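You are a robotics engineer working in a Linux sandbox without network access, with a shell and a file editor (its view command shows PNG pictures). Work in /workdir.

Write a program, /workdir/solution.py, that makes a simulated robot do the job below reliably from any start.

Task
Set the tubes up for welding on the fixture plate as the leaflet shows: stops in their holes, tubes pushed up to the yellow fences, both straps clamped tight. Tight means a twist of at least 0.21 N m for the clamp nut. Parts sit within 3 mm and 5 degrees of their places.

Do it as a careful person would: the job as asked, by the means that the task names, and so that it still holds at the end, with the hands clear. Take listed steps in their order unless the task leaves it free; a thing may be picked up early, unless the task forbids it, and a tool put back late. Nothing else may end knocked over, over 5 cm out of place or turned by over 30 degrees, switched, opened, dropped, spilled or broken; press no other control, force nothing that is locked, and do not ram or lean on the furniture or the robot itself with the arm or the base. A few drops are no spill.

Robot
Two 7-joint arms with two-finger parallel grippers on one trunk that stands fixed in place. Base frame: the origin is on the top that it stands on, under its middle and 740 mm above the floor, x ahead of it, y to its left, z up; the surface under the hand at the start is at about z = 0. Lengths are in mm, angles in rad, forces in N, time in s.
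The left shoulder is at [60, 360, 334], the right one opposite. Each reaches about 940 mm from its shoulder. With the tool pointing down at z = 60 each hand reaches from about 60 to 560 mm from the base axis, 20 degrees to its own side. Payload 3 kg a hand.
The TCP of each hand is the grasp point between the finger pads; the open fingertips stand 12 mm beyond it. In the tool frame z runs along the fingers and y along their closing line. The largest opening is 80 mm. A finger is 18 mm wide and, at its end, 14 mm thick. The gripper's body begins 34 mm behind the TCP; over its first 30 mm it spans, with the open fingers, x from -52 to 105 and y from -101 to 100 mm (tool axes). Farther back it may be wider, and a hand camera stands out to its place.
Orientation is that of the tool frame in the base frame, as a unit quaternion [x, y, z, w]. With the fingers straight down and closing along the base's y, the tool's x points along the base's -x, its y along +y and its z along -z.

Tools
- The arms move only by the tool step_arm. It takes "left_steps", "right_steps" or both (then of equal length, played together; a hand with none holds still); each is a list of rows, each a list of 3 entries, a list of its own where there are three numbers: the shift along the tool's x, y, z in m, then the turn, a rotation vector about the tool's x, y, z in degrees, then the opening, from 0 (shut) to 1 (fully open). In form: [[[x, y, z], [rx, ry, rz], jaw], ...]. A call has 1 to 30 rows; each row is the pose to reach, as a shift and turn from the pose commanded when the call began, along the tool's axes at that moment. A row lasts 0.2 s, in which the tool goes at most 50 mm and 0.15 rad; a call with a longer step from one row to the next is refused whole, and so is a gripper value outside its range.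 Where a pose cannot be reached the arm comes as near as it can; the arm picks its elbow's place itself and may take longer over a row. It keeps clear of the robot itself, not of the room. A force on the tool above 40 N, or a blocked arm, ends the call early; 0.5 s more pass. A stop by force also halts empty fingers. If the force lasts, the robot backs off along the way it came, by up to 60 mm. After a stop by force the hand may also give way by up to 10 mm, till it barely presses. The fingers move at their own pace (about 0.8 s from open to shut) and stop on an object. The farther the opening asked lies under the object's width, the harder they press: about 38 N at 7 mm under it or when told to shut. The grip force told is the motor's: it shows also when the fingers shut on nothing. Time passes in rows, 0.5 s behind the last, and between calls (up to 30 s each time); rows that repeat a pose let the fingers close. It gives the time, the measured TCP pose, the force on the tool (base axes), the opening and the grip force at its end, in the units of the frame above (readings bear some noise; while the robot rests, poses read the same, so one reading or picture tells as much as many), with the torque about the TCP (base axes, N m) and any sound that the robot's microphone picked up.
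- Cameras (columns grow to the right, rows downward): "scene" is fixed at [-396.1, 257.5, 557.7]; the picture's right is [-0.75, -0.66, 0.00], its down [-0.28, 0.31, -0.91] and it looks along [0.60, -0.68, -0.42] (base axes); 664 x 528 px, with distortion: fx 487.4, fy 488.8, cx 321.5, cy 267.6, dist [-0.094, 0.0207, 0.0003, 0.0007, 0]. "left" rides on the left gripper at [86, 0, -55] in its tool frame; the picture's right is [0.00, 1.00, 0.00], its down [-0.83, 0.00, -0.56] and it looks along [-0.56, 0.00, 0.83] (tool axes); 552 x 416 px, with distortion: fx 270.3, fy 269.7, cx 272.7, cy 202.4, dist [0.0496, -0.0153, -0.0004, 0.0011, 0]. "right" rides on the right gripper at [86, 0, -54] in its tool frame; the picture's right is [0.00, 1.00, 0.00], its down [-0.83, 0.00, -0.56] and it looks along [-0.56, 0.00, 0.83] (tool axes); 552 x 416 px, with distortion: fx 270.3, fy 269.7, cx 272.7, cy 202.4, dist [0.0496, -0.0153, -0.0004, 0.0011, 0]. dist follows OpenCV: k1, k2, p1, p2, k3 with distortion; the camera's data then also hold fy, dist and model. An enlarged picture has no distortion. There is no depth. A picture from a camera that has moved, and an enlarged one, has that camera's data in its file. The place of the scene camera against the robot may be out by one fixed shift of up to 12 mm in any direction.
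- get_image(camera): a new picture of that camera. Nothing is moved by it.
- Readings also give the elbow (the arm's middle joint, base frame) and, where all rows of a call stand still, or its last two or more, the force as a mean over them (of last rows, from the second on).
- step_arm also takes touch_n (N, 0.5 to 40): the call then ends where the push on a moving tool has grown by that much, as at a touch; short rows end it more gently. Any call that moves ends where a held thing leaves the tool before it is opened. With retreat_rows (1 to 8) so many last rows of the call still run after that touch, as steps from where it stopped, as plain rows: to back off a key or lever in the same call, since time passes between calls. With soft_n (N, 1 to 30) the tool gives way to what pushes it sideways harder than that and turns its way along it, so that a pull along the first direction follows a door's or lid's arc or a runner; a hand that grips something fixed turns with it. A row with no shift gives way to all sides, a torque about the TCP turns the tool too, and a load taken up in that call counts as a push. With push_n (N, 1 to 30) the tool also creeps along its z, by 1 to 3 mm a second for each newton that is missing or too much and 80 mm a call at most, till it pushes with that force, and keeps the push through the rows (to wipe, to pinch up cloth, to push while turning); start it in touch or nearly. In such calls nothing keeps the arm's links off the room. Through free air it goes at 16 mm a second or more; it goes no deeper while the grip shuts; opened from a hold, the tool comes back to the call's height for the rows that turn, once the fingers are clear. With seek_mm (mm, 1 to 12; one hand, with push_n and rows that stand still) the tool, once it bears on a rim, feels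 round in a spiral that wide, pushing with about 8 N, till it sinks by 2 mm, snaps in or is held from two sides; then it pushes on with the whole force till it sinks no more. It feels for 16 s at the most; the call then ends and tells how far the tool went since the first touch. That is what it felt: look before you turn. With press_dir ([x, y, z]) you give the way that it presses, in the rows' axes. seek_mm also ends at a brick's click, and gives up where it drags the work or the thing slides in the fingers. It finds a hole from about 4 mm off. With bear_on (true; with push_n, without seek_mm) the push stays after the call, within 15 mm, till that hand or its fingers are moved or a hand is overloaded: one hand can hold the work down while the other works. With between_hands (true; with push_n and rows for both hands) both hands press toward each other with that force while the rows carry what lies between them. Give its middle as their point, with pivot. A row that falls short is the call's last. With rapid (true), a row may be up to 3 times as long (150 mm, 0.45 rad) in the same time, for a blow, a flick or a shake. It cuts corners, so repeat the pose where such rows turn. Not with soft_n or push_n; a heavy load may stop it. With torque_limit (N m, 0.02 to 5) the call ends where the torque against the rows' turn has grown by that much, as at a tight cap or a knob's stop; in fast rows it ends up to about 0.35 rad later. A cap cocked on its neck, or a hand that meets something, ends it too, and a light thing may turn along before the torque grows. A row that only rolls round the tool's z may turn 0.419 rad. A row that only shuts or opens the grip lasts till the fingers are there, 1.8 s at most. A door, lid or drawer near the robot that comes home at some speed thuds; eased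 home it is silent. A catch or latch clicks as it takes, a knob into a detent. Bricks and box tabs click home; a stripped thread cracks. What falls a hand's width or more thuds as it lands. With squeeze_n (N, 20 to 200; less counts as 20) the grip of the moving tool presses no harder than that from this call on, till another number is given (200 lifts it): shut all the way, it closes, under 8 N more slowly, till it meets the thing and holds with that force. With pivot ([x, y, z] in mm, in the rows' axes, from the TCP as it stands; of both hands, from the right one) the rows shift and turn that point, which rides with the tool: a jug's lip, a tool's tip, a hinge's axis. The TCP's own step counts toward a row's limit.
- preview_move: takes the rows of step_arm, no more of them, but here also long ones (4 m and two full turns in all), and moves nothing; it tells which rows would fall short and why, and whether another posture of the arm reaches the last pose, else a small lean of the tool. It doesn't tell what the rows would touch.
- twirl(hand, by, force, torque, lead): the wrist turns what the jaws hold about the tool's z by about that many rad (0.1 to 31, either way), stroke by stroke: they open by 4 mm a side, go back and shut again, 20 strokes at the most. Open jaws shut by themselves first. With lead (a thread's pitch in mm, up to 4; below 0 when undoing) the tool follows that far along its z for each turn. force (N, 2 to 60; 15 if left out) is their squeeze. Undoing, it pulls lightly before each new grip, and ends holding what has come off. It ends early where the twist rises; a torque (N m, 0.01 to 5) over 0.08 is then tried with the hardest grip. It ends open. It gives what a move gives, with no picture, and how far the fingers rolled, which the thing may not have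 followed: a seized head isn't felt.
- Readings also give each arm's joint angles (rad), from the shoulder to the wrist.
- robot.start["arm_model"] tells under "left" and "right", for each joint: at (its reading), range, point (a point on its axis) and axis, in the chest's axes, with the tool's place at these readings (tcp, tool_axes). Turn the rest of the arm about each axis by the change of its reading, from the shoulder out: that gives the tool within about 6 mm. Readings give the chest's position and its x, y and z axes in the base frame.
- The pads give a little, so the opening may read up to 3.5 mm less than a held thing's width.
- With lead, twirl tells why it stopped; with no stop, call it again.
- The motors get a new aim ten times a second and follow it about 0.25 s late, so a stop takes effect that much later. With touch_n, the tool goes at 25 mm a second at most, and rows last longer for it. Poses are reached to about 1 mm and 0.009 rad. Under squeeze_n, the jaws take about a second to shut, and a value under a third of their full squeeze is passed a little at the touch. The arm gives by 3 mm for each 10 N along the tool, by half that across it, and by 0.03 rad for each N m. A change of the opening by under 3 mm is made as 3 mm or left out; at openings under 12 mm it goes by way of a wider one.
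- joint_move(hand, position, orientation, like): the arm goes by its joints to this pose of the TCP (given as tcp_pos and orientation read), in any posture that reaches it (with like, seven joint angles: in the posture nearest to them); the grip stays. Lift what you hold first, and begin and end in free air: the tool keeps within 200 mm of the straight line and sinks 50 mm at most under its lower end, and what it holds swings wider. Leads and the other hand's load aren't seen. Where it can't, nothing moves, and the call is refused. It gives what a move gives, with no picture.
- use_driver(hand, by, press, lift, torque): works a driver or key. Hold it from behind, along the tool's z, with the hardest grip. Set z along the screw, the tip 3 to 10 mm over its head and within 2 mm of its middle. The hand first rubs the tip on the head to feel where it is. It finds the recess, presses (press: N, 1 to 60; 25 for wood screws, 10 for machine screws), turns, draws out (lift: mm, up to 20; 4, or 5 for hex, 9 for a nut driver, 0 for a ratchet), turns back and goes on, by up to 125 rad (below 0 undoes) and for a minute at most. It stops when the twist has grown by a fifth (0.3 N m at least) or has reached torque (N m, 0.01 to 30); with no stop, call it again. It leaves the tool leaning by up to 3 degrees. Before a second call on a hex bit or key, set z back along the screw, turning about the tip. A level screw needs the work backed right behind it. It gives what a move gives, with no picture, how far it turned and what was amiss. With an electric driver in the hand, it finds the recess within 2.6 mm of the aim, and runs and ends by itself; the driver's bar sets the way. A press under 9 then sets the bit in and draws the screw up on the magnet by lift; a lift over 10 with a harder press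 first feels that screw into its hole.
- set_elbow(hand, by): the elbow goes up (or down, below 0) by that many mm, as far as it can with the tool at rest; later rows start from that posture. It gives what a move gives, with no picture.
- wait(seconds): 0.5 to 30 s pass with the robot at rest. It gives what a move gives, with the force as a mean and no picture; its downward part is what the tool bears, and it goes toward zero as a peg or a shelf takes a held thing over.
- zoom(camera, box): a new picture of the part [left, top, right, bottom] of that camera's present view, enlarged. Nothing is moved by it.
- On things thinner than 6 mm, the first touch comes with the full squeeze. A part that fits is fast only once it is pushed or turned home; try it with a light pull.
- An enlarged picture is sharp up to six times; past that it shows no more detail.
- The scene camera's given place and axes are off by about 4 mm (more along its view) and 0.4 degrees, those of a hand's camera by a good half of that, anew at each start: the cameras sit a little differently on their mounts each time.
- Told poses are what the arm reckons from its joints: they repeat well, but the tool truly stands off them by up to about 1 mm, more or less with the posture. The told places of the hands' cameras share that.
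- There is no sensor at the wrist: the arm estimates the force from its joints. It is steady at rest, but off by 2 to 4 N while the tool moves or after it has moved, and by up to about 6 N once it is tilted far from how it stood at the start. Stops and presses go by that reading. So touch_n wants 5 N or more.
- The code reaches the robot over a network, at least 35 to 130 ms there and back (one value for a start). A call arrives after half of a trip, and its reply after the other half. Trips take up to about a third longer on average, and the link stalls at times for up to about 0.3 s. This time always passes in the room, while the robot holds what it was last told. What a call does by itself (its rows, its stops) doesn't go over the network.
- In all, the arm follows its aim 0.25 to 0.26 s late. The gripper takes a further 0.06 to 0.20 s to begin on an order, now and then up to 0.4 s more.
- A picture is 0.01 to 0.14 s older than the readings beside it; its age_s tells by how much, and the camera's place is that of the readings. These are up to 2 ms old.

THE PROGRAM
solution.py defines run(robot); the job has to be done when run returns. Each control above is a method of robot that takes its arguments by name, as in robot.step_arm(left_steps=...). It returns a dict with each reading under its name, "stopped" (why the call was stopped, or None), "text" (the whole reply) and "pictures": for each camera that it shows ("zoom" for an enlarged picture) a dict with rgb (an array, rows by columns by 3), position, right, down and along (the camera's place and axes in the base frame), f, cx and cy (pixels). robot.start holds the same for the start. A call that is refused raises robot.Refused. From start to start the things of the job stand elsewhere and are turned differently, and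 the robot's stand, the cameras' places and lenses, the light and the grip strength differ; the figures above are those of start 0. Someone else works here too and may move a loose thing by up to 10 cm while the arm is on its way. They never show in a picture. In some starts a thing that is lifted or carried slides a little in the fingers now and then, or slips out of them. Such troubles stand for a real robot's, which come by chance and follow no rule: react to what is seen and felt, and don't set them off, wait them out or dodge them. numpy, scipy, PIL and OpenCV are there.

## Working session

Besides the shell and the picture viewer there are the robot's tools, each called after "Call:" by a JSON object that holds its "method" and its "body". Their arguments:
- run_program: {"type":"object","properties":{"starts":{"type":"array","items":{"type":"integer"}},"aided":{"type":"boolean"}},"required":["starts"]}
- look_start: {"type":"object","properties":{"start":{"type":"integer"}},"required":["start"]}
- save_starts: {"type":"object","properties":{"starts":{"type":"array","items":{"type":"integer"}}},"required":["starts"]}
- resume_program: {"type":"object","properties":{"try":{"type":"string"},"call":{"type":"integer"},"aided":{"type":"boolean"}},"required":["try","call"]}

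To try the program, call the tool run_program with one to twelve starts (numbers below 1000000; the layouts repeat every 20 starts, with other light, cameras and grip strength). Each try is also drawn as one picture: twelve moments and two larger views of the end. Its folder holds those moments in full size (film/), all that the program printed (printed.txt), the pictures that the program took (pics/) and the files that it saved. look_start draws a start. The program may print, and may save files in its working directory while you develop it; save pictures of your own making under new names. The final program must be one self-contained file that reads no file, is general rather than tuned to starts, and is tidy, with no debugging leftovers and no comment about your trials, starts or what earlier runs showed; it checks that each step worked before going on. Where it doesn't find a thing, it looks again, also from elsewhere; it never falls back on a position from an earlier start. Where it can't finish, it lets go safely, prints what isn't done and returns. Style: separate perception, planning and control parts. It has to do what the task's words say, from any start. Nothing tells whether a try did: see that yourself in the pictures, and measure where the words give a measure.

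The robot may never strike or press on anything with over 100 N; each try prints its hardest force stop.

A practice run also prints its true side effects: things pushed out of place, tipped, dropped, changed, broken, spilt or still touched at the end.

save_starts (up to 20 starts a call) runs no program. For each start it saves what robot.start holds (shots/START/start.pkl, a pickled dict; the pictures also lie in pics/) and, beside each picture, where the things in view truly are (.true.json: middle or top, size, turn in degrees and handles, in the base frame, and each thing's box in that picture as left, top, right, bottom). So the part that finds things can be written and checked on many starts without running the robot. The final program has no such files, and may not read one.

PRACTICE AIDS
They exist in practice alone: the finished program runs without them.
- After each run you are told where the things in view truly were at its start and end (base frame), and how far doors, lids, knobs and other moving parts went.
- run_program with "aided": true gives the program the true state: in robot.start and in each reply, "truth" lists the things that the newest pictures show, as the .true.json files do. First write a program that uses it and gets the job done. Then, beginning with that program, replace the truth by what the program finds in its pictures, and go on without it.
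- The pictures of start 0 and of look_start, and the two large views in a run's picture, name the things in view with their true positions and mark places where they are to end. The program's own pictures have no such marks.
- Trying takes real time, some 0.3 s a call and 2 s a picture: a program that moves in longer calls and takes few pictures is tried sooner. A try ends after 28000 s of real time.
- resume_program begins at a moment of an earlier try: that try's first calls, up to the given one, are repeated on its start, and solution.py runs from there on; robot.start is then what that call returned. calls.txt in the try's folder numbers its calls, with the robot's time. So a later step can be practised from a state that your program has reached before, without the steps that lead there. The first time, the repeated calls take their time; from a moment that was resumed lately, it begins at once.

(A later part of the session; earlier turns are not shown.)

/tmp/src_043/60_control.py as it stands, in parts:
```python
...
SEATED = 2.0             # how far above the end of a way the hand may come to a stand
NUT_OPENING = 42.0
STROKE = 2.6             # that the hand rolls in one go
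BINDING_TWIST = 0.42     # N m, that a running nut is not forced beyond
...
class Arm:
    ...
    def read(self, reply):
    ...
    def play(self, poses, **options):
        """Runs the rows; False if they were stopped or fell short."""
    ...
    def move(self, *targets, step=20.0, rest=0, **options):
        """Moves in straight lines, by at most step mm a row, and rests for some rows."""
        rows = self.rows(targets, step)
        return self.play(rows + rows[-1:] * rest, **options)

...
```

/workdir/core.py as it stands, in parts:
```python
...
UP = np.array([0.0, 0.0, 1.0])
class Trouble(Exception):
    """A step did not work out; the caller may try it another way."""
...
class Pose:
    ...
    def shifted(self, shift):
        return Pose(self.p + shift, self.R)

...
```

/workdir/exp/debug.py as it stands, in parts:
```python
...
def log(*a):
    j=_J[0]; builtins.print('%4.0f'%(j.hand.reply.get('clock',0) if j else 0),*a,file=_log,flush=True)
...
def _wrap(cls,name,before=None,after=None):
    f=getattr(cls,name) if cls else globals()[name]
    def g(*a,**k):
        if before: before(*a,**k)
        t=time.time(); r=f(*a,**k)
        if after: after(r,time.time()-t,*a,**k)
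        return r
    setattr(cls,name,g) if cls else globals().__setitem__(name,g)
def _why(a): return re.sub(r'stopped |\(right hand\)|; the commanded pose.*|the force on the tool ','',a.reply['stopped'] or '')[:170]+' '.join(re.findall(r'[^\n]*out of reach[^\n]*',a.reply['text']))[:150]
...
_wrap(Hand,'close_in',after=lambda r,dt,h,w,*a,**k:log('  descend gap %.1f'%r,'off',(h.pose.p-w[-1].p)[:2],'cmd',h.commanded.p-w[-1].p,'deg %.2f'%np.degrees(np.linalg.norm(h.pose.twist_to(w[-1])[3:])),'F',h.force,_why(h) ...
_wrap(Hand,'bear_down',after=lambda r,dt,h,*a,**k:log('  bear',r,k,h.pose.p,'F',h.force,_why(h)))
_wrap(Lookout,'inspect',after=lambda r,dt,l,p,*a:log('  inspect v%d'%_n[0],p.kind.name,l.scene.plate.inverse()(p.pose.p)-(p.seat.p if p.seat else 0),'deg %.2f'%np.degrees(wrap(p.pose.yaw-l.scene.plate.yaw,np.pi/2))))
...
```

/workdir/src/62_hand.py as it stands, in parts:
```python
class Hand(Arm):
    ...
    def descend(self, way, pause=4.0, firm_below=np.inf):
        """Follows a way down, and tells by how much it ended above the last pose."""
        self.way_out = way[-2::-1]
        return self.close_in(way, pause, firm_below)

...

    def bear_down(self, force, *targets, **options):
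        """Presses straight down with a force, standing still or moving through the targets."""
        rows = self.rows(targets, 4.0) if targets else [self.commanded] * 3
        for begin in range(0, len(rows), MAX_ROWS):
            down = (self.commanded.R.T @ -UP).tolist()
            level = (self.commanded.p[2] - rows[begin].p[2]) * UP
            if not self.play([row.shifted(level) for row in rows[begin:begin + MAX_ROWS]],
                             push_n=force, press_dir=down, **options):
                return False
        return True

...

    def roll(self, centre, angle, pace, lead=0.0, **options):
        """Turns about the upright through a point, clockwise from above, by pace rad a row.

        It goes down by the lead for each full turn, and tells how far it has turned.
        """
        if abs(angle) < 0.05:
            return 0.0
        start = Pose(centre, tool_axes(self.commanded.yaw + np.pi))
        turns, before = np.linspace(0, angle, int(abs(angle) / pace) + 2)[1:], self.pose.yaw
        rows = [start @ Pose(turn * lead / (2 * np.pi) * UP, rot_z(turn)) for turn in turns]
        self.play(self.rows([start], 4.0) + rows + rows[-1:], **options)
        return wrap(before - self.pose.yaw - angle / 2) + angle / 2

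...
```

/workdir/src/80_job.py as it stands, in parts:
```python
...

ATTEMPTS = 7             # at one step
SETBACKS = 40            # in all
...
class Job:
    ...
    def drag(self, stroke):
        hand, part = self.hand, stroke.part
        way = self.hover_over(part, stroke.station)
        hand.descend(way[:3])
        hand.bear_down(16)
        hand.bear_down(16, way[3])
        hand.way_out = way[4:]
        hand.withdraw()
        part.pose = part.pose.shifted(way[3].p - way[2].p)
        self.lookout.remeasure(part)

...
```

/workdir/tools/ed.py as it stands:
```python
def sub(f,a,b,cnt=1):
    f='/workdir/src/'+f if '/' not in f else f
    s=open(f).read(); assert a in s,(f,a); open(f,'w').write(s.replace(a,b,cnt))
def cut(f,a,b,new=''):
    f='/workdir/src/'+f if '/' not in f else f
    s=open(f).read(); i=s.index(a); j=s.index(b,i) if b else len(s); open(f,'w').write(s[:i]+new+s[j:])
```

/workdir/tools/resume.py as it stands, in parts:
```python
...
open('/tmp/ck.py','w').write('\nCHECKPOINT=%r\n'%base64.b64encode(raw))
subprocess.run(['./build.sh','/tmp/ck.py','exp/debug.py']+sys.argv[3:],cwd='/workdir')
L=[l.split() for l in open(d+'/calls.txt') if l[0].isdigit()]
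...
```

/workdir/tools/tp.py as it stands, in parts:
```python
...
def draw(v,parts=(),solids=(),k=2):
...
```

View /workdir/v/t.png

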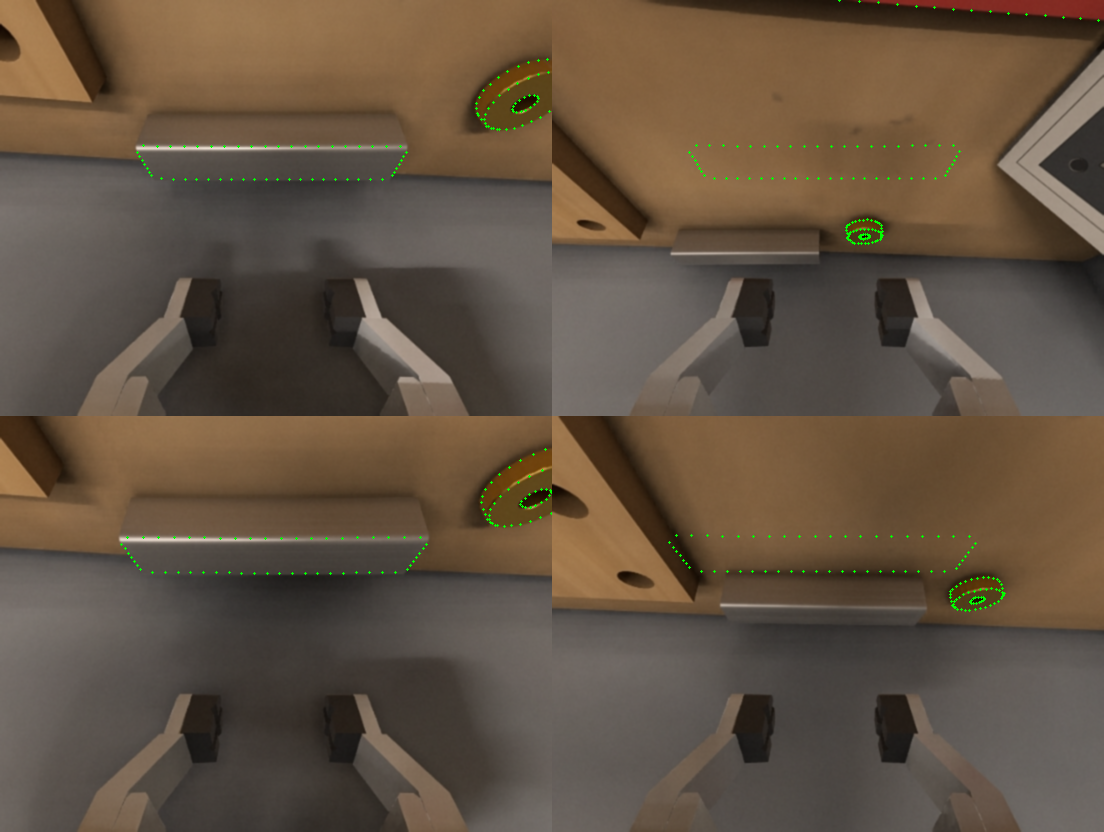

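```bash
cd /workdir && export OMP_NUM_THREADS=1 && cat > /tmp/e.py <<'E'
exec(open('tools/ed.py').read())
f='src/62_hand.py'
cut(f,'    def bear_down(','    def roll(','''    def draw(self, start, end):
        """Moves along a part's top, on which the arm's spring presses the fingertips."""
        if self.move(start.shifted(-DRAG_PRESS * UP), step=1.6, rest=2):
            self.move(end.shifted(-DRAG_PRESS * UP), step=4, rest=1)

    def feel_for_stud(self):
        if not self.is_blocked:
            down = (self.commanded.R.T @ -UP).tolist()
            self.play([self.commanded] * 3, push_n=12, press_dir=down, seek_mm=4)

''')
sub('src/60_control.py','NUT_OPENING = 42.0\n','DRAG_PRESS = 5.5         # by which the hand aims below a part that it drags, for about 20 N\nNUT_OPENING = 42.0\n')
f='src/80_job.py'
sub(f,'''        hand.descend(way[:3])
        hand.bear_down(16)
        hand.bear_down(16, way[3])
        hand.way_out = way[4:]
''','''        rise = max(hand.descend(way[:3]), 0)
        if rise > 2 * SEATED:
            self.planner.failed.append(way[2])
            raise Trouble(f"the fingers met something above {part}")
        hand.draw(*(pose.shifted(rise * UP) for pose in way[2:4]))
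        hand.way_out = way[4:]
''')
sub(f,'ATTEMPTS = 7 ','ATTEMPTS = 10')
sub('exp/debug.py','''_wrap(Hand,'bear_down',after=lambda r,dt,h,*a,**k:log('  bear',r,k,h.pose.p,'F',h.force,_why(h)))''','''_wrap(Hand,'draw',after=lambda r,dt,h,a,b:log('  drawn',h.pose.p-b.p,'F',h.force,_why(h)))
_wrap(Hand,'feel_for_stud',after=lambda r,dt,h:log('  seek',h.pose.p,'F',h.force,_why(h)))''')
E
python3 /tmp/e.py && ./build.sh exp/debug.py && python3 tools/lint.py; grep -n "bear_down" tools/*.py; (for l in 3 18; do timeout 280 python3 tools/mock.py $l 2>&1 | tail -3 | cut -c1-420; done) > /tmp/m1.txt & (for l in 0 19 1; do timeout 280 python3 tools/mock.py $l 2>&1 | tail -3| cut -c1-260; done) > /tmp/m2.txt; wait; cat /tmp/m1.txt /tmp/m2.txt
```

```text
0 long lines; max 0
3 OK 58s aside:stop; rake the stop at (169, -373) by [ -0. -78.   0.] (276,-340,113 y0 p-5) c3.4; aside:long ; rake the stop at (81, -465) by [78.  0.  0.] (73,-583,122 y-78 p-10) c10.2; aside:long ; shove o66 (295,-334,39 y180 p0) c3.3; aside:strap; drag:short 120; Planning anew: the hand has no room to roll.
18 OK 48s stL p0>p0 c7; aside:stop; stL p54>p-36 c4; shove o0 (219,-630,39 y-90 p0) c0.9; shove o0 (255,-246,41 y-90 p-15) c3.7; shove o0 (262,-490,39 y-90 p0) c3.0; shove o0 (236,-246,41 y-90 p-15) c1.5; shove o0 (228,-482,41 y-90 p15) c1.6; drag:short 37; drag:long  6; drag:strap 80
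0 OK 29s shove o66 (287,-464,39 y0 p0) c1.6; aside:strap; drag:short 24
19 OK 32s rake the stop at (137, -435) by [  -0. -128.    0.] (261,-406,113 y0 p-5) c12.1; aside:long ; stL p0>p0 c3; aside:stop; stL p50>p-40 c3; shove o66 (287,-464,39 y0 p0) c1.6; aside:strap; drag:short 65
1 OK 32s stL p0>p0 c5; aside:stop; stL p50>p-40 c3; shove o0 (270,-600,39 y90 p0) c0.5; shove o66 (295,-384,39 y180 p0) c3.2; strokes26
```

Call:
{"method": "run_program", "body": {"starts": [163,183,198,218,144,146,155]}}

```text
start 163: the program ran to its end; ended at 2038 s after 1014 calls; force stops 0; side effects: none; picture: runs/046_start163/film.png
truly, at the start (base frame, mm): long tube middle [443.0, 79.0, 13.0], turned -2.0 degrees; long tube middle [472.0, -50.0, 13.0], turned -7.0 degrees; short tube middle [158.0, -92.0, 13.0], turned -14.0 degrees; short tube middle [493.0, -260.0, 13.0], turned 69.0 degrees; short tube middle [370.0, -725.0, 13.0], turned -176.0 degrees; round stop middle [99.0, -710.0, 17.0], turned -94.0 degrees; round stop middle [169.0, -373.0, 17.0], turned 69.0 degrees; round stop middle [450.0, -452.0, 17.0], turned 46.0 degrees; clamp strap middle [439.0, -554.0, 6.0], turned -91.0 degrees; clamp strap middle [411.0, -603.0, 6.0], turned -89.0 degrees; clamp nut middle [490.0, -681.0, 6.0], turned 6.0 degrees; clamp nut middle [506.0, -503.0, 6.0], turned 158.0 degrees; welding leaflet middle [645.0, -382.0, 133.0], turned -89.0 degrees; rubber glide middle [486.0, 144.0, 6.0], turned -90.0 degrees; rubber glide middle [414.0, 144.0, 6.0], turned -90.0 degrees; knurled foot middle [331.0, 144.0, 24.0], turned -90.0 degrees
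truly, at the end (base frame, mm): long tube middle [241.0, -315.0, 33.0], turned -90.0 degrees; long tube middle [390.0, -316.0, 33.0], turned 90.0 degrees; short tube middle [316.0, -190.0, 33.0], turned 180.0 degrees; short tube middle [316.0, -289.0, 33.0], turned 180.0 degrees; short tube middle [316.0, -440.0, 33.0], turned 180.0 degrees; round stop middle [315.0, -265.0, 26.0], turned -175.0 degrees; round stop middle [315.0, -315.0, 26.0], turned 86.0 degrees; round stop middle [215.0, -215.0, 26.0], turned -160.0 degrees; round stop middle [215.0, -415.0, 26.0], turned 3.0 degrees; round stop middle [315.0, -415.0, 26.0], turned 76.0 degrees; round stop middle [315.0, -465.0, 26.0], turned 39.0 degrees; clamp strap middle [315.0, -364.0, 51.0], turned -90.0 degrees; clamp strap middle [315.0, -215.0, 51.0], turned -90.0 degrees; clamp nut middle [315.0, -365.0, 63.0], turned 156.0 degrees; clamp nut middle [315.0, -215.0, 63.0], turned -120.0 degrees; stop block middle [260.0, -615.0, 9.0], turned -90.0 degrees
Looking again: the long tube is not in the fingers.
Looking again: the short tube is not in the fingers.
Looking again: the short tube at (421, -614) is no longer there.
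Looking again: the short tube at (379, -632) is no longer there.
Looking again: the short tube at (380, -631) is no longer there.
The tubes are set up and both straps are clamped.

start 183: the program ran to its end; ended at 1836 s after 933 calls; force stops 1, the hardest at 40 N; side effects: none; picture: runs/046_start183/film.png
truly, at the start (base frame, mm): long tube middle [443.0, 79.0, 13.0], turned -2.0 degrees; long tube middle [472.0, -50.0, 13.0], turned -7.0 degrees; short tube middle [158.0, -92.0, 13.0], turned -14.0 degrees; short tube middle [493.0, -260.0, 13.0], turned 69.0 degrees; short tube middle [370.0, -725.0, 13.0], turned -176.0 degrees; round stop middle [99.0, -710.0, 17.0], turned -94.0 degrees; round stop middle [169.0, -373.0, 17.0], turned 69.0 degrees; round stop middle [450.0, -452.0, 17.0], turned 46.0 degrees; clamp strap middle [439.0, -554.0, 6.0], turned -91.0 degrees; clamp strap middle [411.0, -603.0, 6.0], turned -89.0 degrees; clamp nut middle [490.0, -681.0, 6.0], turned 6.0 degrees; clamp nut middle [506.0, -503.0, 6.0], turned 158.0 degrees; welding leaflet middle [645.0, -382.0, 133.0], turned -89.0 degrees; rubber glide middle [486.0, 144.0, 6.0], turned -90.0 degrees; rubber glide middle [414.0, 144.0, 6.0], turned -90.0 degrees; knurled foot middle [331.0, 144.0, 24.0], turned -90.0 degrees
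truly, at the end (base frame, mm): long tube middle [241.0, -315.0, 33.0], turned -90.0 degrees; long tube middle [390.0, -315.0, 33.0], turned 90.0 degrees; short tube middle [316.0, -190.0, 33.0], turned -180.0 degrees; short tube middle [316.0, -290.0, 33.0], turned -180.0 degrees; short tube middle [316.0, -440.0, 33.0], turned 0.0 degrees; round stop middle [215.0, -215.0, 26.0], turned -101.0 degrees; round stop middle [315.0, -315.0, 26.0], turned 85.0 degrees; round stop middle [315.0, -265.0, 26.0], turned -78.0 degrees; round stop middle [315.0, -465.0, 26.0], turned -71.0 degrees; round stop middle [315.0, -415.0, 26.0], turned 76.0 degrees; round stop middle [215.0, -415.0, 26.0], turned 172.0 degrees; clamp strap middle [315.0, -365.0, 51.0], turned -90.0 degrees; clamp strap middle [316.0, -215.0, 51.0], turned -91.0 degrees; clamp nut middle [315.0, -365.0, 63.0], turned -38.0 degrees; clamp nut middle [315.0, -215.0, 63.0], turned -114.0 degrees; stop block middle [260.0, -615.0, 9.0], turned -90.0 degrees
Planning anew: the stop at (179, -534) lies otherwise than it seemed.
The tubes are set up and both straps are clamped.

start 198: the program ran to its end; ended at 1695 s after 883 calls; force stops 1, the hardest at 40 N; side effects: none; picture: runs/046_start198/film.png
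truly, at the start (base frame, mm): long tube middle [374.0, 4.0, 13.0], turned 1.0 degrees; long tube middle [294.0, -54.0, 13.0], turned 0.0 degrees; short tube middle [237.0, -153.0, 13.0], turned -157.0 degrees; short tube middle [423.0, -328.0, 13.0], turned -109.0 degrees; short tube middle [352.0, -716.0, 13.0], turned -1.0 degrees; round stop middle [411.0, -512.0, 17.0], turned -92.0 degrees; round stop middle [345.0, -581.0, 12.0], turned -1.0 degrees; round stop middle [400.0, -557.0, 17.0], turned 22.0 degrees; round stop middle [369.0, -656.0, 17.0], turned -157.0 degrees; round stop middle [296.0, -595.0, 17.0], turned -54.0 degrees; clamp strap middle [443.0, -603.0, 6.0], turned 91.0 degrees; clamp strap middle [430.0, -761.0, 6.0], turned -89.0 degrees; clamp nut middle [438.0, -177.0, 6.0], turned 94.0 degrees; clamp nut middle [438.0, -438.0, 6.0], turned -103.0 degrees; rubber glide middle [436.0, 94.0, 6.0], turned -90.0 degrees; rubber glide middle [364.0, 94.0, 6.0], turned -90.0 degrees
truly, at the end (base frame, mm): long tube middle [191.0, -365.0, 33.0], turned 90.0 degrees; long tube middle [340.0, -366.0, 33.0], turned 90.0 degrees; short tube middle [266.0, -240.0, 33.0], turned 0.0 degrees; short tube middle [266.0, -340.0, 33.0], turned 0.0 degrees; short tube middle [266.0, -489.0, 33.0], turned 180.0 degrees; round stop middle [165.0, -465.0, 26.0], turned -16.0 degrees; round stop middle [265.0, -515.0, 26.0], turned 138.0 degrees; round stop middle [165.0, -265.0, 26.0], turned -141.0 degrees; round stop middle [265.0, -365.0, 26.0], turned -53.0 degrees; round stop middle [265.0, -465.0, 26.0], turned 144.0 degrees; round stop middle [265.0, -315.0, 26.0], turned 36.0 degrees; clamp strap middle [264.0, -265.0, 51.0], turned 90.0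 degrees; clamp strap middle [265.0, -416.0, 51.0], turned 90.0 degrees; clamp nut middle [265.0, -415.0, 63.0], turned 96.0 degrees; clamp nut middle [265.0, -265.0, 63.0], turned 93.0 degrees; stop block middle [210.0, -665.0, 9.0], turned -90.0 degrees
Looking again: the short tube at (354, -677) is no longer there.
The tubes are set up and both straps are clamped.

start 218: the program ran to its end; ended at 1564 s after 798 calls; force stops 1, the hardest at 40 N; side effects: none; picture: runs/046_start218/film.png
truly, at the start (base frame, mm): long tube middle [374.0, 4.0, 13.0], turned 1.0 degrees; long tube middle [294.0, -54.0, 13.0], turned 0.0 degrees; short tube middle [237.0, -153.0, 13.0], turned -157.0 degrees; short tube middle [423.0, -328.0, 13.0], turned -109.0 degrees; short tube middle [352.0, -716.0, 13.0], turned -1.0 degrees; round stop middle [411.0, -512.0, 17.0], turned -92.0 degrees; round stop middle [345.0, -581.0, 12.0], turned -1.0 degrees; round stop middle [400.0, -557.0, 17.0], turned 22.0 degrees; round stop middle [369.0, -656.0, 17.0], turned -157.0 degrees; round stop middle [296.0, -595.0, 17.0], turned -54.0 degrees; clamp strap middle [443.0, -603.0, 6.0], turned 91.0 degrees; clamp strap middle [430.0, -761.0, 6.0], turned -89.0 degrees; clamp nut middle [438.0, -177.0, 6.0], turned 94.0 degrees; clamp nut middle [438.0, -438.0, 6.0], turned -103.0 degrees; welding leaflet middle [580.0, -356.0, 133.0], turned -93.0 degrees; rubber glide middle [436.0, 94.0, 6.0], turned -90.0 degrees
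truly, at the end (base frame, mm): long tube middle [340.0, -365.0, 33.0], turned -90.0 degrees; long tube middle [191.0, -365.0, 33.0], turned -90.0 degrees; short tube middle [266.0, -240.0, 33.0], turned 0.0 degrees; short tube middle [266.0, -340.0, 33.0], turned 0.0 degrees; short tube middle [266.0, -490.0, 33.0], turned 180.0 degrees; round stop middle [165.0, -465.0, 26.0], turned -16.0 degrees; round stop middle [265.0, -515.0, 26.0], turned 139.0 degrees; round stop middle [165.0, -265.0, 26.0], turned -143.0 degrees; round stop middle [265.0, -365.0, 26.0], turned 97.0 degrees; round stop middle [265.0, -465.0, 26.0], turned 128.0 degrees; round stop middle [265.0, -315.0, 26.0], turned 35.0 degrees; clamp strap middle [266.0, -265.0, 51.0], turned -90.0 degrees; clamp strap middle [266.0, -414.0, 51.0], turned -90.0 degrees; clamp nut middle [265.0, -415.0, 63.0], turned 104.0 degrees; clamp nut middle [265.0, -265.0, 63.0], turned -31.0 degrees; stop block middle [210.0, -665.0, 9.0], turned -90.0 degrees
Looking again: the long tube at (293, -53) is no longer there.
The tubes are set up and both straps are clamped.

start 144: the program ran to its end; ended at 1392 s after 691 calls; force stops 0; side effects: none; picture: runs/046_start144/film.png
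truly, at the start (base frame, mm): long tube middle [341.0, -199.0, 13.0], turned -5.0 degrees; long tube middle [365.0, -260.0, 13.0], turned 0.0 degrees; short tube middle [297.0, -352.0, 13.0], turned 8.0 degrees; short tube middle [484.0, -421.0, 13.0], turned -94.0 degrees; short tube middle [478.0, -823.0, 13.0], turned 9.0 degrees; round stop middle [165.0, -470.0, 17.0], turned 124.0 degrees; round stop middle [442.0, -677.0, 17.0], turned -75.0 degrees; round stop middle [583.0, -907.0, 17.0], turned 21.0 degrees; round stop middle [100.0, -530.0, 17.0], turned 119.0 degrees; round stop middle [96.0, -789.0, 17.0], turned -29.0 degrees; round stop middle [418.0, -982.0, 17.0], turned 156.0 degrees; clamp strap middle [266.0, -755.0, 6.0], turned -90.0 degrees; clamp strap middle [93.0, -656.0, 6.0], turned 12.0 degrees; clamp nut middle [448.0, -323.0, 6.0], turned -10.0 degrees; clamp nut middle [490.0, -581.0, 6.0], turned 43.0 degrees; rubber glide middle [486.0, -34.0, 6.0], turned -90.0 degrees
truly, at the end (base frame, mm): long tube middle [241.0, -565.0, 33.0], turned -90.0 degrees; long tube middle [390.0, -565.0, 33.0], turned -90.0 degrees; short tube middle [316.0, -440.0, 33.0], turned 180.0 degrees; short tube middle [316.0, -691.0, 33.0], turned 180.0 degrees; short tube middle [316.0, -539.0, 33.0], turned 180.0 degrees; round stop middle [215.0, -465.0, 26.0], turned 49.0 degrees; round stop middle [215.0, -665.0, 26.0], turned -75.0 degrees; round stop middle [315.0, -565.0, 26.0], turned 126.0 degrees; round stop middle [315.0, -515.0, 26.0], turned -121.0 degrees; round stop middle [315.0, -665.0, 26.0], turned 42.0 degrees; round stop middle [315.0, -715.0, 26.0], turned -84.0 degrees; clamp strap middle [315.0, -615.0, 51.0], turned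 -90.0 degrees; clamp strap middle [316.0, -464.0, 51.0], turned 90.0 degrees; clamp nut middle [315.0, -465.0, 63.0], turned 61.0 degrees; clamp nut middle [315.0, -615.0, 63.0], turned -22.0 degrees; stop block middle [260.0, -865.0, 9.0], turned -90.0 degrees
Looking again: the stop at (97, -789) is no longer there.
The tubes are set up and both straps are clamped.

start 146: the program ran to its end; ended at 1553 s after 783 calls; force stops 0; side effects: none; picture: runs/046_start146/film.png
truly, at the start (base frame, mm): long tube middle [308.0, -92.0, 13.0], turned -5.0 degrees; long tube middle [277.0, -167.0, 13.0], turned -176.0 degrees; short tube middle [343.0, -259.0, 13.0], turned 145.0 degrees; short tube middle [477.0, -391.0, 13.0], turned 56.0 degrees; short tube middle [110.0, -775.0, 13.0], turned 142.0 degrees; round stop middle [560.0, -742.0, 17.0], turned 32.0 degrees; round stop middle [335.0, -711.0, 17.0], turned 22.0 degrees; round stop middle [221.0, -881.0, 17.0], turned -41.0 degrees; round stop middle [499.0, -692.0, 17.0], turned -125.0 degrees; round stop middle [398.0, -711.0, 17.0], turned -71.0 degrees; round stop middle [151.0, -484.0, 17.0], turned -16.0 degrees; clamp strap middle [445.0, -634.0, 6.0], turned -1.0 degrees; clamp strap middle [438.0, -824.0, 6.0], turned -71.0 degrees; clamp nut middle [495.0, -494.0, 6.0], turned 4.0 degrees; clamp nut middle [508.0, -628.0, 6.0], turned 115.0 degrees; stop block middle [260.0, -765.0, 9.0], turned -90.0 degrees
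truly, at the end (base frame, mm): long tube middle [390.0, -465.0, 33.0], turned -90.0 degrees; long tube middle [241.0, -465.0, 33.0], turned 90.0 degrees; short tube middle [316.0, -340.0, 33.0], turned 0.0 degrees; short tube middle [316.0, -590.0, 33.0], turned 180.0 degrees; short tube middle [316.0, -440.0, 33.0], turned 0.0 degrees; round stop middle [315.0, -565.0, 26.0], turned -43.0 degrees; round stop middle [215.0, -565.0, 26.0], turned 22.0 degrees; round stop middle [315.0, -615.0, 26.0], turned 79.0 degrees; round stop middle [315.0, -465.0, 26.0], turned 39.0 degrees; round stop middle [315.0, -415.0, 26.0], turned -41.0 degrees; round stop middle [215.0, -365.0, 26.0], turned -46.0 degrees; clamp strap middle [316.0, -365.0, 51.0], turned 90.0 degrees; clamp strap middle [315.0, -515.0, 51.0], turned 90.0 degrees; clamp nut middle [315.0, -365.0, 63.0], turned 61.0 degrees; clamp nut middle [315.0, -515.0, 63.0], turned -51.0 degrees; stop block middle [260.0, -765.0, 9.0], turned -90.0 degrees
Looking again: the strap at (445, -634) is no longer there.
The tubes are set up and both straps are clamped.

start 155: the program ran to its end; ended at 2132 s after 1078 calls; force stops 20, the hardest at 367 N; side effects: none; picture: runs/046_start155/film.png
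truly, at the start (base frame, mm): long tube middle [336.0, 3.0, 13.0], turned -6.0 degrees; long tube middle [428.0, -91.0, 13.0], turned 1.0 degrees; short tube middle [153.0, -152.0, 13.0], turned 51.0 degrees; short tube middle [494.0, -232.0, 13.0], turned -93.0 degrees; short tube middle [392.0, -731.0, 13.0], turned 164.0 degrees; round stop middle [27.0, -670.0, 17.0], turned 55.0 degrees; round stop middle [438.0, -497.0, 17.0], turned 86.0 degrees; round stop middle [492.0, -499.0, 17.0], turned -7.0 degrees; round stop middle [433.0, -583.0, 17.0], turned 92.0 degrees; round stop middle [469.0, -430.0, 12.0], turned -98.0 degrees; clamp strap middle [103.0, -578.0, 6.0], turned -6.0 degrees; clamp strap middle [413.0, -647.0, 6.0], turned -82.0 degrees; clamp nut middle [501.0, -438.0, 6.0], turned -108.0 degrees; clamp nut middle [497.0, -360.0, 6.0], turned -158.0 degrees; stop block middle [260.0, -665.0, 9.0], turned -90.0 degrees; welding leaflet middle [644.0, -345.0, 133.0], turned -89.0 degrees
truly, at the end (base frame, mm): long tube middle [241.0, -365.0, 33.0], turned -90.0 degrees; long tube middle [390.0, -365.0, 33.0], turned -90.0 degrees; short tube middle [316.0, -240.0, 33.0], turned -180.0 degrees; short tube middle [316.0, -340.0, 33.0], turned 0.0 degrees; short tube middle [316.0, -490.0, 33.0], turned 180.0 degrees; round stop middle [215.0, -465.0, 26.0], turned 157.0 degrees; round stop middle [315.0, -365.0, 26.0], turned -35.0 degrees; round stop middle [315.0, -465.0, 26.0], turned 116.0 degrees; round stop middle [315.0, -315.0, 26.0], turned 23.0 degrees; round stop middle [215.0, -265.0, 26.0], turned -28.0 degrees; round stop middle [315.0, -515.0, 26.0], turned -94.0 degrees; clamp strap middle [315.0, -414.0, 51.0], turned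 -125.0 degrees; clamp strap middle [315.0, -265.0, 51.0], turned -90.0 degrees; clamp nut middle [315.0, -415.0, 63.0], turned -110.0 degrees; clamp nut middle [315.0, -265.0, 63.0], turned 157.0 degrees; knurled foot middle [259.0, 94.0, 24.0], turned -90.0 degrees
Looking again: the short tube at (406, -683) is no longer there.
Looking again: a part has left its place.
Looking again: the strap is not in the fingers.
Looking again: the arm met something on its way (stopped (right hand): the force on the tool passed its limit at 50 N (the reading
Once more: the strap is not in the fingers.
Looking again: the strap is not in the fingers.
Looking again: the strap at (315, -414) is no longer there.
Looking again: the arm met something on its way (stopped (right hand): the force on the tool passed its limit at 52 N (the reading
Once more: the arm met something on its way (stopped (right hand): the force on the tool passed its limit at 44 N (the readings ar
Once more: the strap is not in the fingers.
Looking again: the strap is not in the fingers.
Looking again: the strap is not in the fingers.
Looking again: the strap is not in the fingers.
Looking again: the strap is not in the fingers.
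Looking again: the strap is not in the fingers.
The job is not finished: the attempts with the strap have run out.
Not done: put in (strap), check (strap), check (nut).
```

```bash
cd /workdir; awk '/== put_in strap/{c++} c>=1' runs/046_start155/log.txt | grep -v -E "shift|drift" | cut -c1-200 | sed -n 1,125p
```

```text
 786 == put_in strap [-50.   0.  31.] ck13
 786 pick the strap at (371, -73) cost 0.0 0.2 0.3 (371,-73,14.1 y0 p0) -> (315,-265,59.1 y0 p0) open 38.0 38.0
 794   settle v69 strap m 1.00 s 1.00 d [-0.13  0.13 -0.  ] at [371.09 -72.65   6.08] e 1.00
 799   descend gap 0.2 off [ 0.42 -0.  ] cmd [-0.02  0.3   0.15] deg 0.19 F [ 0.1 -0.9  0.5] 
 802   picked w 21.6 F [ 1.4 -0.8 -2.9]
 809   held v70 m 0.98 s 0.64 d [-0.64  0.29  0.49] deg [ 0.02 -0.06 -0.17] e 1.00
 816   descend gap 0.6 off [0.6  0.11] cmd [0.11 0.33 0.44] deg 0.18 F [ 0.5 -0.4 -1.2] 
 819 == put_in strap [ -50. -150.   31.] ck14
 819 pick the strap at (103, -578) cost 0.0 0.4 0.2 (103,-578,14.1 y83 p0) -> (315,-415,59.1 y0 p0) open 38.0 38.0
 824   settle v71 strap m 1.00 s 1.00 d [ 0.48 -0.3  -0.  ] at [ 103.25 -578.56    6.08] e 1.00
 829   descend gap 0.4 off [-0.09 -0.28] cmd [0.09 0.08 0.11] deg 0.33 F [ 0.4 -0.9 -0.5] 
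 832   picked w 21.6 F [ 1.2 -0.6 -3.8]
 839   held v72 m 0.96 s 0.67 d [-0.24 -0.04  0.46] deg [-0.    0.17  0.09] e 1.00
 846   descend gap 0.1 off [ 0.47 -0.15] cmd [ 0.3   0.38 -0.05] deg 0.24 F [ 1.1  0.  -1. ] 
 866   review v75 True lo(-0.4,-0.9,0.2) lo(-1.1,-0.2,0.0) sh(-0.1,-1.1,0.2) sh(0.2,0.4,0.3) sh(-0.3,-0.3,0.1) st(-0.3,-0.0,0.1) st(-0.4,-0.6,0.3)
 866 == put_in nut [-50.   0.  43.] ck15
 866 pick the nut at (472, -353) cost 0.0 0.2 1.0 (472,-353,14.1 y0 p0) -> (315,-265,78.8 y-45 p0) open 46.0 46.0
 874   settle v76 nut m 0.97 s 1.00 d [-0.17 -0.2  -0.  ] at [ 471.63 -353.06    6.08] e 0.60
 878   descend gap 0.1 off [ 0.09 -0.04] cmd [0.21 0.23 0.04] deg 0.24 F [-0.1 -1.4  0.7] 
 881   picked w 29.1 F [ 0.2 -1.2 -1.6]
 888   held v77 m 0.69 s 0.50 d [-0.03  0.09  0.06] deg [ 0.01  0.03 -0.  ] e 0.60
 893   play False [ 314.79 -264.96   79.27] want [ 315.07 -265.2    78.92] F [ 0.8 -2.3  0.1] in row 7 : changed by as much as was asked
 894   play True [ 314.79 -264.96   79.27] want [ 315.07 -265.2    78.92] F [ 1.1 -2.5  0. ] 
 894   descend gap 0.4 off [-0.13  0.26] cmd [0.14 0.02 0.02] deg 0.34 F [ 1.1 -2.5  0. ] 
 904 == tighten
 916   play False [ 314.89 -265.43   88.78] want [ 315.02 -264.9    77.88] F [-0.1 -0.7 -0.7] in row 8 : changed by as much as was asked
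 917   play False [ 314.99 -265.33   88.78] want [ 315.02 -264.9    77.88] F [-0.1 -0.2 -0.6] in row 4 : changed by as much as was asked
 917   descend gap 10.7 off [-0.07 -0.32] cmd [-0.07 -0.32 10.7 ] deg 0.52 F [-0.1 -0.2 -0.6] in row 4 : changed by as much as was asked
 918   felt 7.7 squeeze 39.1 [-0.7   0.21  1.18  2.6   2.73 -0.5   0.83]
 925   descend gap -0.0 off [ 0.64 -0.24] cmd [-0.14 -0.37  0.1 ] deg 0.34 F [-1.  -1.  -1.5] 
 927   winder span 1.84 [-0.59  0.41  1.17  2.69  2.17 -0.46  0.5 ] [0.54 0.21 0.19]
 932   roll 1.84 of 1.84 0.12 [ 0.45 -0.41  0.09] 0.42 
 942   roll 1.84 of 1.84 0.12 [ 0.55 -0.62  0.06] 0.42 
 951   roll 1.85 of 1.84 0.12 [ 0.05 -0.31 -0.58] 0.42 
 960   roll 1.84 of 1.84 0.12 [ 0.05 -0.42 -0.61] 0.42 
 970   roll 1.84 of 1.84 0.12 [ 0.55 -0.72 -0.64] 0.42 
 979   roll 1.85 of 1.84 0.12 [ 0.35 -0.52 -0.68] 0.42 
 988   roll 1.84 of 1.84 0.12 [ 0.65 -0.62 -1.01] 0.42 
 999   roll 1.85 of 1.84 0.12 [ 0.45 -0.32 -0.54] 0.42 
1009   roll 1.84 of 1.84 0.12 [ 0.05 -0.42 -0.38] 0.42 
1018   roll 1.84 of 1.84 0.12 [ 0.25 -0.52 -0.71] 0.42 
1028   roll 1.85 of 1.84 0.12 [ 0.15 -0.42 -0.64] 0.42 
1039   roll 1.84 of 1.84 0.12 [-0.15 -0.02 -0.58] 0.42 
1048   roll 1.85 of 1.84 0.12 [-0.15 -0.22 -0.81] 0.42 
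1057   roll 1.84 of 1.84 0.12 [ 0.05 -0.52 -0.94] 0.42 
1066   roll 1.84 of 1.84 0.12 [ 0.25 -0.32 -0.98] 0.42 
1076   roll 1.84 of 1.84 0.12 [ 0.35 -0.62 -0.61] 0.42 
1084   roll 1.84 of 1.84 0.12 [ 0.15 -0.42 -0.74] 0.42 
1094   roll 1.84 of 1.84 0.12 [-0.05 -0.22 -0.48] 0.42 
1104   roll 1.84 of 1.84 0.12 [ 0.15 -0.32 -0.51] 0.42 
1112   roll 0.97 of 1.84 0.12 [ 0.44  0.04 -0.45] 0.42 in row 10 : the torque grew by the amount asked
1117   roll 0.02 of 1.84 0.12 [0.14 0.   0.44] 0.42 in row 3 : the torque grew by the amount asked
1122   roll 1.83 of 1.84 0.4 [-0.05  0.17  0.78] None 
1128   roll 1.83 of 1.84 0.4 [ 0.15 -0.13 -0.12] None 
1135   roll 1.83 of 1.84 0.4 [-0.15  0.07  0.08] None 
1142   roll 0.05 of 1.84 0.12 [ 0.24  0.21 -0.02] 0.25 in row 3 : the torque grew by the amount asked
1155   play False [ 315.49 -264.65   81.47] want [ 315.12 -264.8    78.28] F [ 2.  -1.6  0.4] in row 13 : changed by as much as was asked
1156   play True [ 315.59 -264.65   81.47] want [ 315.12 -264.8    78.28] F [ 2.6 -0.9 11.4] 
1156   descend gap 3.4 off [0.54 0.36] cmd [0.06 0.21 0.2 ] deg 0.21 F [ 2.6 -0.9 11.4] 
1158   felt 0.4 squeeze 39.5 [-0.71  0.21  1.2   2.6   2.72 -0.51  0.86]
1158   tight [ 314.3  -264.54  129.92] [-0.71  0.21  1.2   2.6   2.72 -0.51  0.86]
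1158 == put_in nut [ -50. -150.   43.] ck16
1158 pick the nut at (497, -438) cost 0.0 0.3 0.8 (497,-438,14.1 y0 p0) -> (315,-415,78.8 y14 p0) open 46.0 46.0
1164   settle v79 nut m 1.00 s 1.00 d [-0.53  0.02 -0.  ] at [ 496.15 -437.53    6.08] e 0.60
1169   descend gap -0.0 off [-0.22  0.08] cmd [-0.28  0.01 -0.25] deg 0.24 F [ 0.7 -1.2  0.1] 
1172   picked w 28.6 F [ 1.6 -2.7 -3.2]
1178   held v80 m 1.00 s 0.50 d [-0.04 -0.06 -0.13] deg [-0.02 -0.    0.  ] e 0.60
1184   play False [ 314.73 -415.08   78.98] want [ 314.56 -415.35   78.63] F [ 0.8 -3.3  0.4] in row 7 : changed by as much as was asked
1184   play True [ 314.73 -415.08   78.98] want [ 314.56 -415.35   78.63] F [ 0.9 -3.7  0.1] 
1184   descend gap 0.4 off [-0.12  0.28] cmd [-0.29  0.01  0.02] deg 0.27 F [ 0.9 -3.7  0.1] 
1196 == tighten
1207   play False [ 315.34 -415.55   88.69] want [ 314.81 -415.     78.27] F [ 1.  -1.6 -1.7] in row 9 : changed by as much as was asked
1209   play False [ 315.34 -415.15   88.79] want [ 314.81 -415.     78.27] F [ 1.2 -1.6 -1.2] in row 4 : changed by as much as was asked
1209   descend gap 10.7 off [ 0.46 -0.03] cmd [ 0.46 -0.03 10.7 ] deg 0.33 F [ 1.2 -1.6 -1.2] in row 4 : changed by as much as was asked
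1210   felt 7.7 squeeze 39.1 [-1.39  0.2   1.31  2.64  2.72 -0.49 -2.32]
1216   descend gap -0.1 off [ 0.25 -0.45] cmd [ 0.44 -0.26  0.3 ] deg 0.18 F [ 0.9 -3.4 -0.8] 
1218   winder span 2.16 [-1.21  0.41  1.24  2.74  2.13 -0.46 -2.48] [-0.17  0.61 -0.01]
1384   roll 0.71 of 2.16 0.12 [ 0.64 -0.07  3.07] 0.42 in row 9 : passed its limit at 367 N (the readings are from 
1390   roll 0.50 of 2.16 0.12 [-0.17  0.01 -0.69] 0.42 in row 7 : the torque grew by the amount asked
1396   roll 0.40 of 2.16 0.12 [ 0.13  0.01 -0.19] 0.42 in row 6 : the torque grew by the amount asked
1423   roll 0.01 of 2.16 0.12 [ 0.52 -0.1   0.29] 0.25 in row 3 : the torque grew by the amount asked
1436   play False [ 314.13 -414.67   81.68] want [ 314.81 -415.     78.47] F [ 2.3 -1.  -0.8] in row 13 : changed by as much as was asked
1438   play False [ 314.53 -415.07   81.68] want [ 314.81 -415.     78.47] F [ 2.1 -1.7 -1. ] in row 2 : changed by as much as was asked
1438   descend gap 3.6 off [-0.35  0.05] cmd [-0.35  0.05  3.6 ] deg 0.32 F [ 2.1 -1.7 -1. ] in row 2 : changed by as much as was asked
1439   felt 0.6 squeeze 39.4 [-1.41  0.22  1.34  2.64  2.68 -0.5  -2.29]
1439   tight [ 314.81 -414.87  129.34] [-1.41  0.22  1.34  2.64  2.68 -0.5  -2.29]
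1456   review v84 False lo(-0.4,-1.0,0.2) lo(-0.9,-0.2,0.1) sh(-0.2,-1.2,0.2) sh(0.3,0.5,0.2) sh(-0.5,-0.2,0.2) st(-0.2,-0.2,0.1)
1456 PRINT Looking again: a part has left its place.
1478   review v90 True lo(-0.5,-0.9,0.2) lo(-1.2,-0.0,0.0) sh(-0.1,-0.5,0.3) sh(0.4,0.8,0.3) sh(0.8,0.1,0.2) st(-1.0,-0.1,0.1)
1478 stock v90 12s [0, 0, 0, 1, 0] plate [ 365.06 -265.3    20.08] clutter [[631.0, -7.0, 19.0]]
1494   settle v91 long tube m 0.94 s 0.90 d [0.01 0.03 0.  ] at [ 390.03 -365.66   32.58] e 1.00
1494   inspect v91 long tube [-0.51 -0.81  0.  ] deg 0.49
1494 shove {} 0.0 the long tube at (390, -366) [0.52 0.   0.  ] (360,-391,39.1 y0 p0) cost 0.7
1507   descend gap -0.1 off [-0.26  0.04] cmd [-0.14  0.26 -0.36] deg 0.42 F [ 0.8 -2.7 -0.2] 
1508   play True [ 368.41 -390.18   39.04] want [ 370.39 -390.53   39.08] F [-6.4  1.4 -2.3] 
1518   settle v92 long tube m 0.85 s 0.90 d [-0.31  0.24  0.  ] at [ 390.19 -365.39   32.58] e 1.00
1518   inspect v92 long tube [-0.31 -0.74  0.  ] deg -0.41
1530   review v95 True lo(-0.4,-0.9,0.1) lo(-0.8,-0.2,0.2) sh(-0.1,-1.1,0.1) sh(0.1,0.6,0.3) sh(-0.3,-0.3,0.1) st(-0.3,0.0,0.1)
1535   settle v96 long tube m 0.95 s 0.90 d [-0.18  0.21  0.  ] at [ 240.51 -364.69   32.58] e 1.00
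1535   inspect v96 long tube [-0.82 -0.31  0.  ] deg -0.21
1547   review v99 True lo(-0.4,-0.9,0.2) lo(-0.8,-0.2,0.1) sh(-0.2,-1.1,0.1) sh(0.1,0.5,0.2) sh(-0.4,-0.2,0.2) st(-0.4,-0.1,0.1)
1547 == put_in strap [ -50. -150.   31.] ck17
1547 pick the strap at (314, -415) cost 1.4 0.3 0.3 (295,-401,59.1 y-35 p0) -> (291,-415,59.1 y0 p0) open 38.0 38.0
1558   settle v100 strap m 0.79 s 0.87 d [ 0.61  0.11 -0.  ] at [ 314.97 -414.57   51.08] e 1.00
1563   descend gap -0.2 off [-0.18  0.52] cmd [-0.22  0.56  0.01] deg 0.17 F [ 1.1 -2.2  0.8] 
1565   play False [ 294.74 -400.41   61.38] want [ 295.21 -400.08  114.08] F [-1.2  2.  11.6] in row 2 : passed its limit at 63 N (the readings are from after the stop)
1566   play False [ 294.64 -400.2    64.48] want [ 295.21 -400.08  114.08] F [ 1.5 -3.2 19.4] in row 3 : passed its limit at 46 N (the readings are from after the stop)
1566   picked w 21.3 F [ 1.5 -3.2 19.4]
1567   swing False [-1.39  0.16  1.28  2.71  2.75 -0.41 -2.89] [-1.    0.23  1.    2.75  2.46 -0.32 -2.07] stopped (right hand): the held thing left the tool; the commanded pose is now the measured on
1567 PRINT Looking again: the strap is not in the fingers.
1600   review v106 True lo(-0.8,-0.9,0.2) lo(-1.2,-0.4,0.0) sh(-0.1,-1.1,0.1) sh(0.5,0.8,0.3) sh(0.4,0.0,0.2) st(1.2,-0.6,0.2)
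1600 stock v106 17s [0, 0, 0, 1, 0] plate [ 365.06 -265.3    20.08] clutter [[536.0, -123.0, 19.0], [543.0, 2.0, 11.0], [565.0, -24.0, 13.0], [584.0, -82.0, 25.0], [624.0, -27.0, 13.0], [-32.0, -594.0
1600 == put_in strap [ -50. -150.   31.] ck18
1600 pick the strap at (315, -414) cost 1.4 0.3 0.3 (295,-400,59.1 y-35 p0) -> (291,-415,59.1 y0 p0) open 38.0 38.0
1625   settle v107 strap m 0.76 s 0.87 d [-0.22 -0.19 -0.  ] at [ 314.81 -414.18   51.08] e 1.00
1630   descend gap -0.0 off [ 0.35 -0.4 ] cmd [ 0.45 -0.02  0.1 ] deg 0.26 F [ 0.8 -1.6 -1.2] 
1632   play False [ 295.54 -400.72   60.58] want [ 295.74 -400.24  114.08] F [0.  1.5 1.7] in row 2 : passed its limit at 55 N (the readings are from after the stop)
1633   play False [ 295.24 -400.82   61.58] want [ 295.74 -400.24  114.08] F [ 1.1 -0.2 -0.2] in row 3 : passed its limit at 42 N (the readings are from after the stop)
1633   picked w 21.6 F [ 1.1 -0.2 -0.2]
1638   swing False [-1.24 -0.07  1.03  2.52  2.29 -0.34 -2.09] [-0.93  0.26  0.99  2.79  2.25 -0.27 -1.78] stopped (right hand): the force on the tool passed its limit at 50 N (the readings are from a
1639 PRINT Looking again: the arm met something on its way (stopped (right hand): the force on the tool passed its limit at 50 N (the readings are from after the stop); the commanded pose is now the m
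1643   swing False [-0.78 -0.06  1.25  2.84  2.41 -0.26 -1.83] [-0.92  0.23  1.02  2.81  2.25 -0.26 -1.79] stopped (right hand): the force on the tool passed its limit at 62 N (the readings are from a
1643 PRINT Once more: the strap is not in the fingers.
1666   review v113 True lo(-0.4,-0.8,0.3) lo(-1.0,-0.1,0.0) sh(0.4,-0.5,0.4) sh(0.7,0.9,0.3) sh(0.5,0.1,0.0) st(-0.6,-0.2,0.1)
1666 stock v113 17s [0, 0, 0, 1, 0] plate [ 365.06 -265.3    20.08] clutter [[543.0, -1.0, 15.0]]
```

```bash
cd /workdir && grep -E " 1(3[6-9][0-9]|40[0-9])\.[0-9] " runs/046_start155/calls.txt | tr '\n' ';'; grep drift runs/046_start155/log.txt | cut -c1-600; python3 tools/dv.py 046_start155 80 81 83 84; grep -h -E "limit at [0-9]+" runs/0[34]*/log.txt | grep " roll " | cut -c1-150; grep -l "limit at [0-9][0-9][0-9]" runs/*/log.txt; grep -h -o -E "limit at [0-9]+" runs/04[035]*/log.txt | sort | uniq -c
```

```text
700 1360.4 s step_arm;701 1361.6 s step_arm;702 1366.3 s step_arm;703 1367.5 s step_arm;704 1370.2 s step_arm;705 1371.4 s step_arm;706 1376.1 s step_arm;707 1377.3 s step_arm;708 1380.0 s step_arm;709 1381.2 s step_arm;710 1383.5 s step_arm;711 1385.0 s step_arm;712 1386.6 s step_arm;713 1387.8 s step_arm;714 1389.7 s step_arm;715 1390.8 s step_arm;716 1392.4 s step_arm;717 1394.2 s step_arm;718 1396.0 s step_arm;719 1397.3 s step_arm;720 1398.7 s step_arm;721 1399.8 s step_arm;722 1401.9 s step_arm;723 1403.1 s step_arm;724 1405.8 s step_arm;725 1407.2 s step_arm;726 1409.3 s step_arm;1143   drift 0.00/0.6>0.6 0.03/0.5>0.5 0.05/0.5>0.5 0.06/0.8>0.8 0.04/1.0>1.0 0.06/0.8>0.8 0.07/1.0>1.0 0.08/0.4>0.7 0.04/0.5>0.5 0.02/0.5>0.5 0.04/0.4>0.4 0.04/0.4>0.4 0.05/0.3>0.3 0.04/0.7>0.7 0.06/0.8>0.8 0.04/0.5>0.5 0.05/0.6>0.6 0.06/0.4>0.4 0.08/0.3>0.3 0.05/0.6>0.6 0.06/0.5>0.5 0.06/1.0>1.0 0.08/0.5>0.5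 0.07/0.1>0.1 0.08/0.6>0.6
1424   drift 0.00/0.6>0.6 0.01/0.6>0.6 0.04/0.3>0.3 0.01/0.7>0.7 0.03/0.7>0.7 0.01/0.4>0.4 0.01/0.3>0.3 0.02/0.2>0.2 0.02/0.4>0.4 0.03/0.5>0.5 0.02/0.3>0.3 0.03/0.3>0.3 0.03/0.7>0.7 0.04/0.3>0.3 0.04/0.3>0.3 0.04/0.5>0.5 0.05/0.4>0.4 0.08/0.9>0.9 0.07/0.2>0.2 0.05/0.5>0.5 0.06/0.6>0.6 0.05/0.8>0.8 0.05/1.0>1.0
1384   roll 0.71 of 2.16 0.12 [ 0.64 -0.07  3.07] 0.42 in row 9 : passed its limit at 367 N (the readings are from 
runs/018_start9/log.txt
runs/046_start155/log.txt
     10 limit at 40
      1 limit at 46
```

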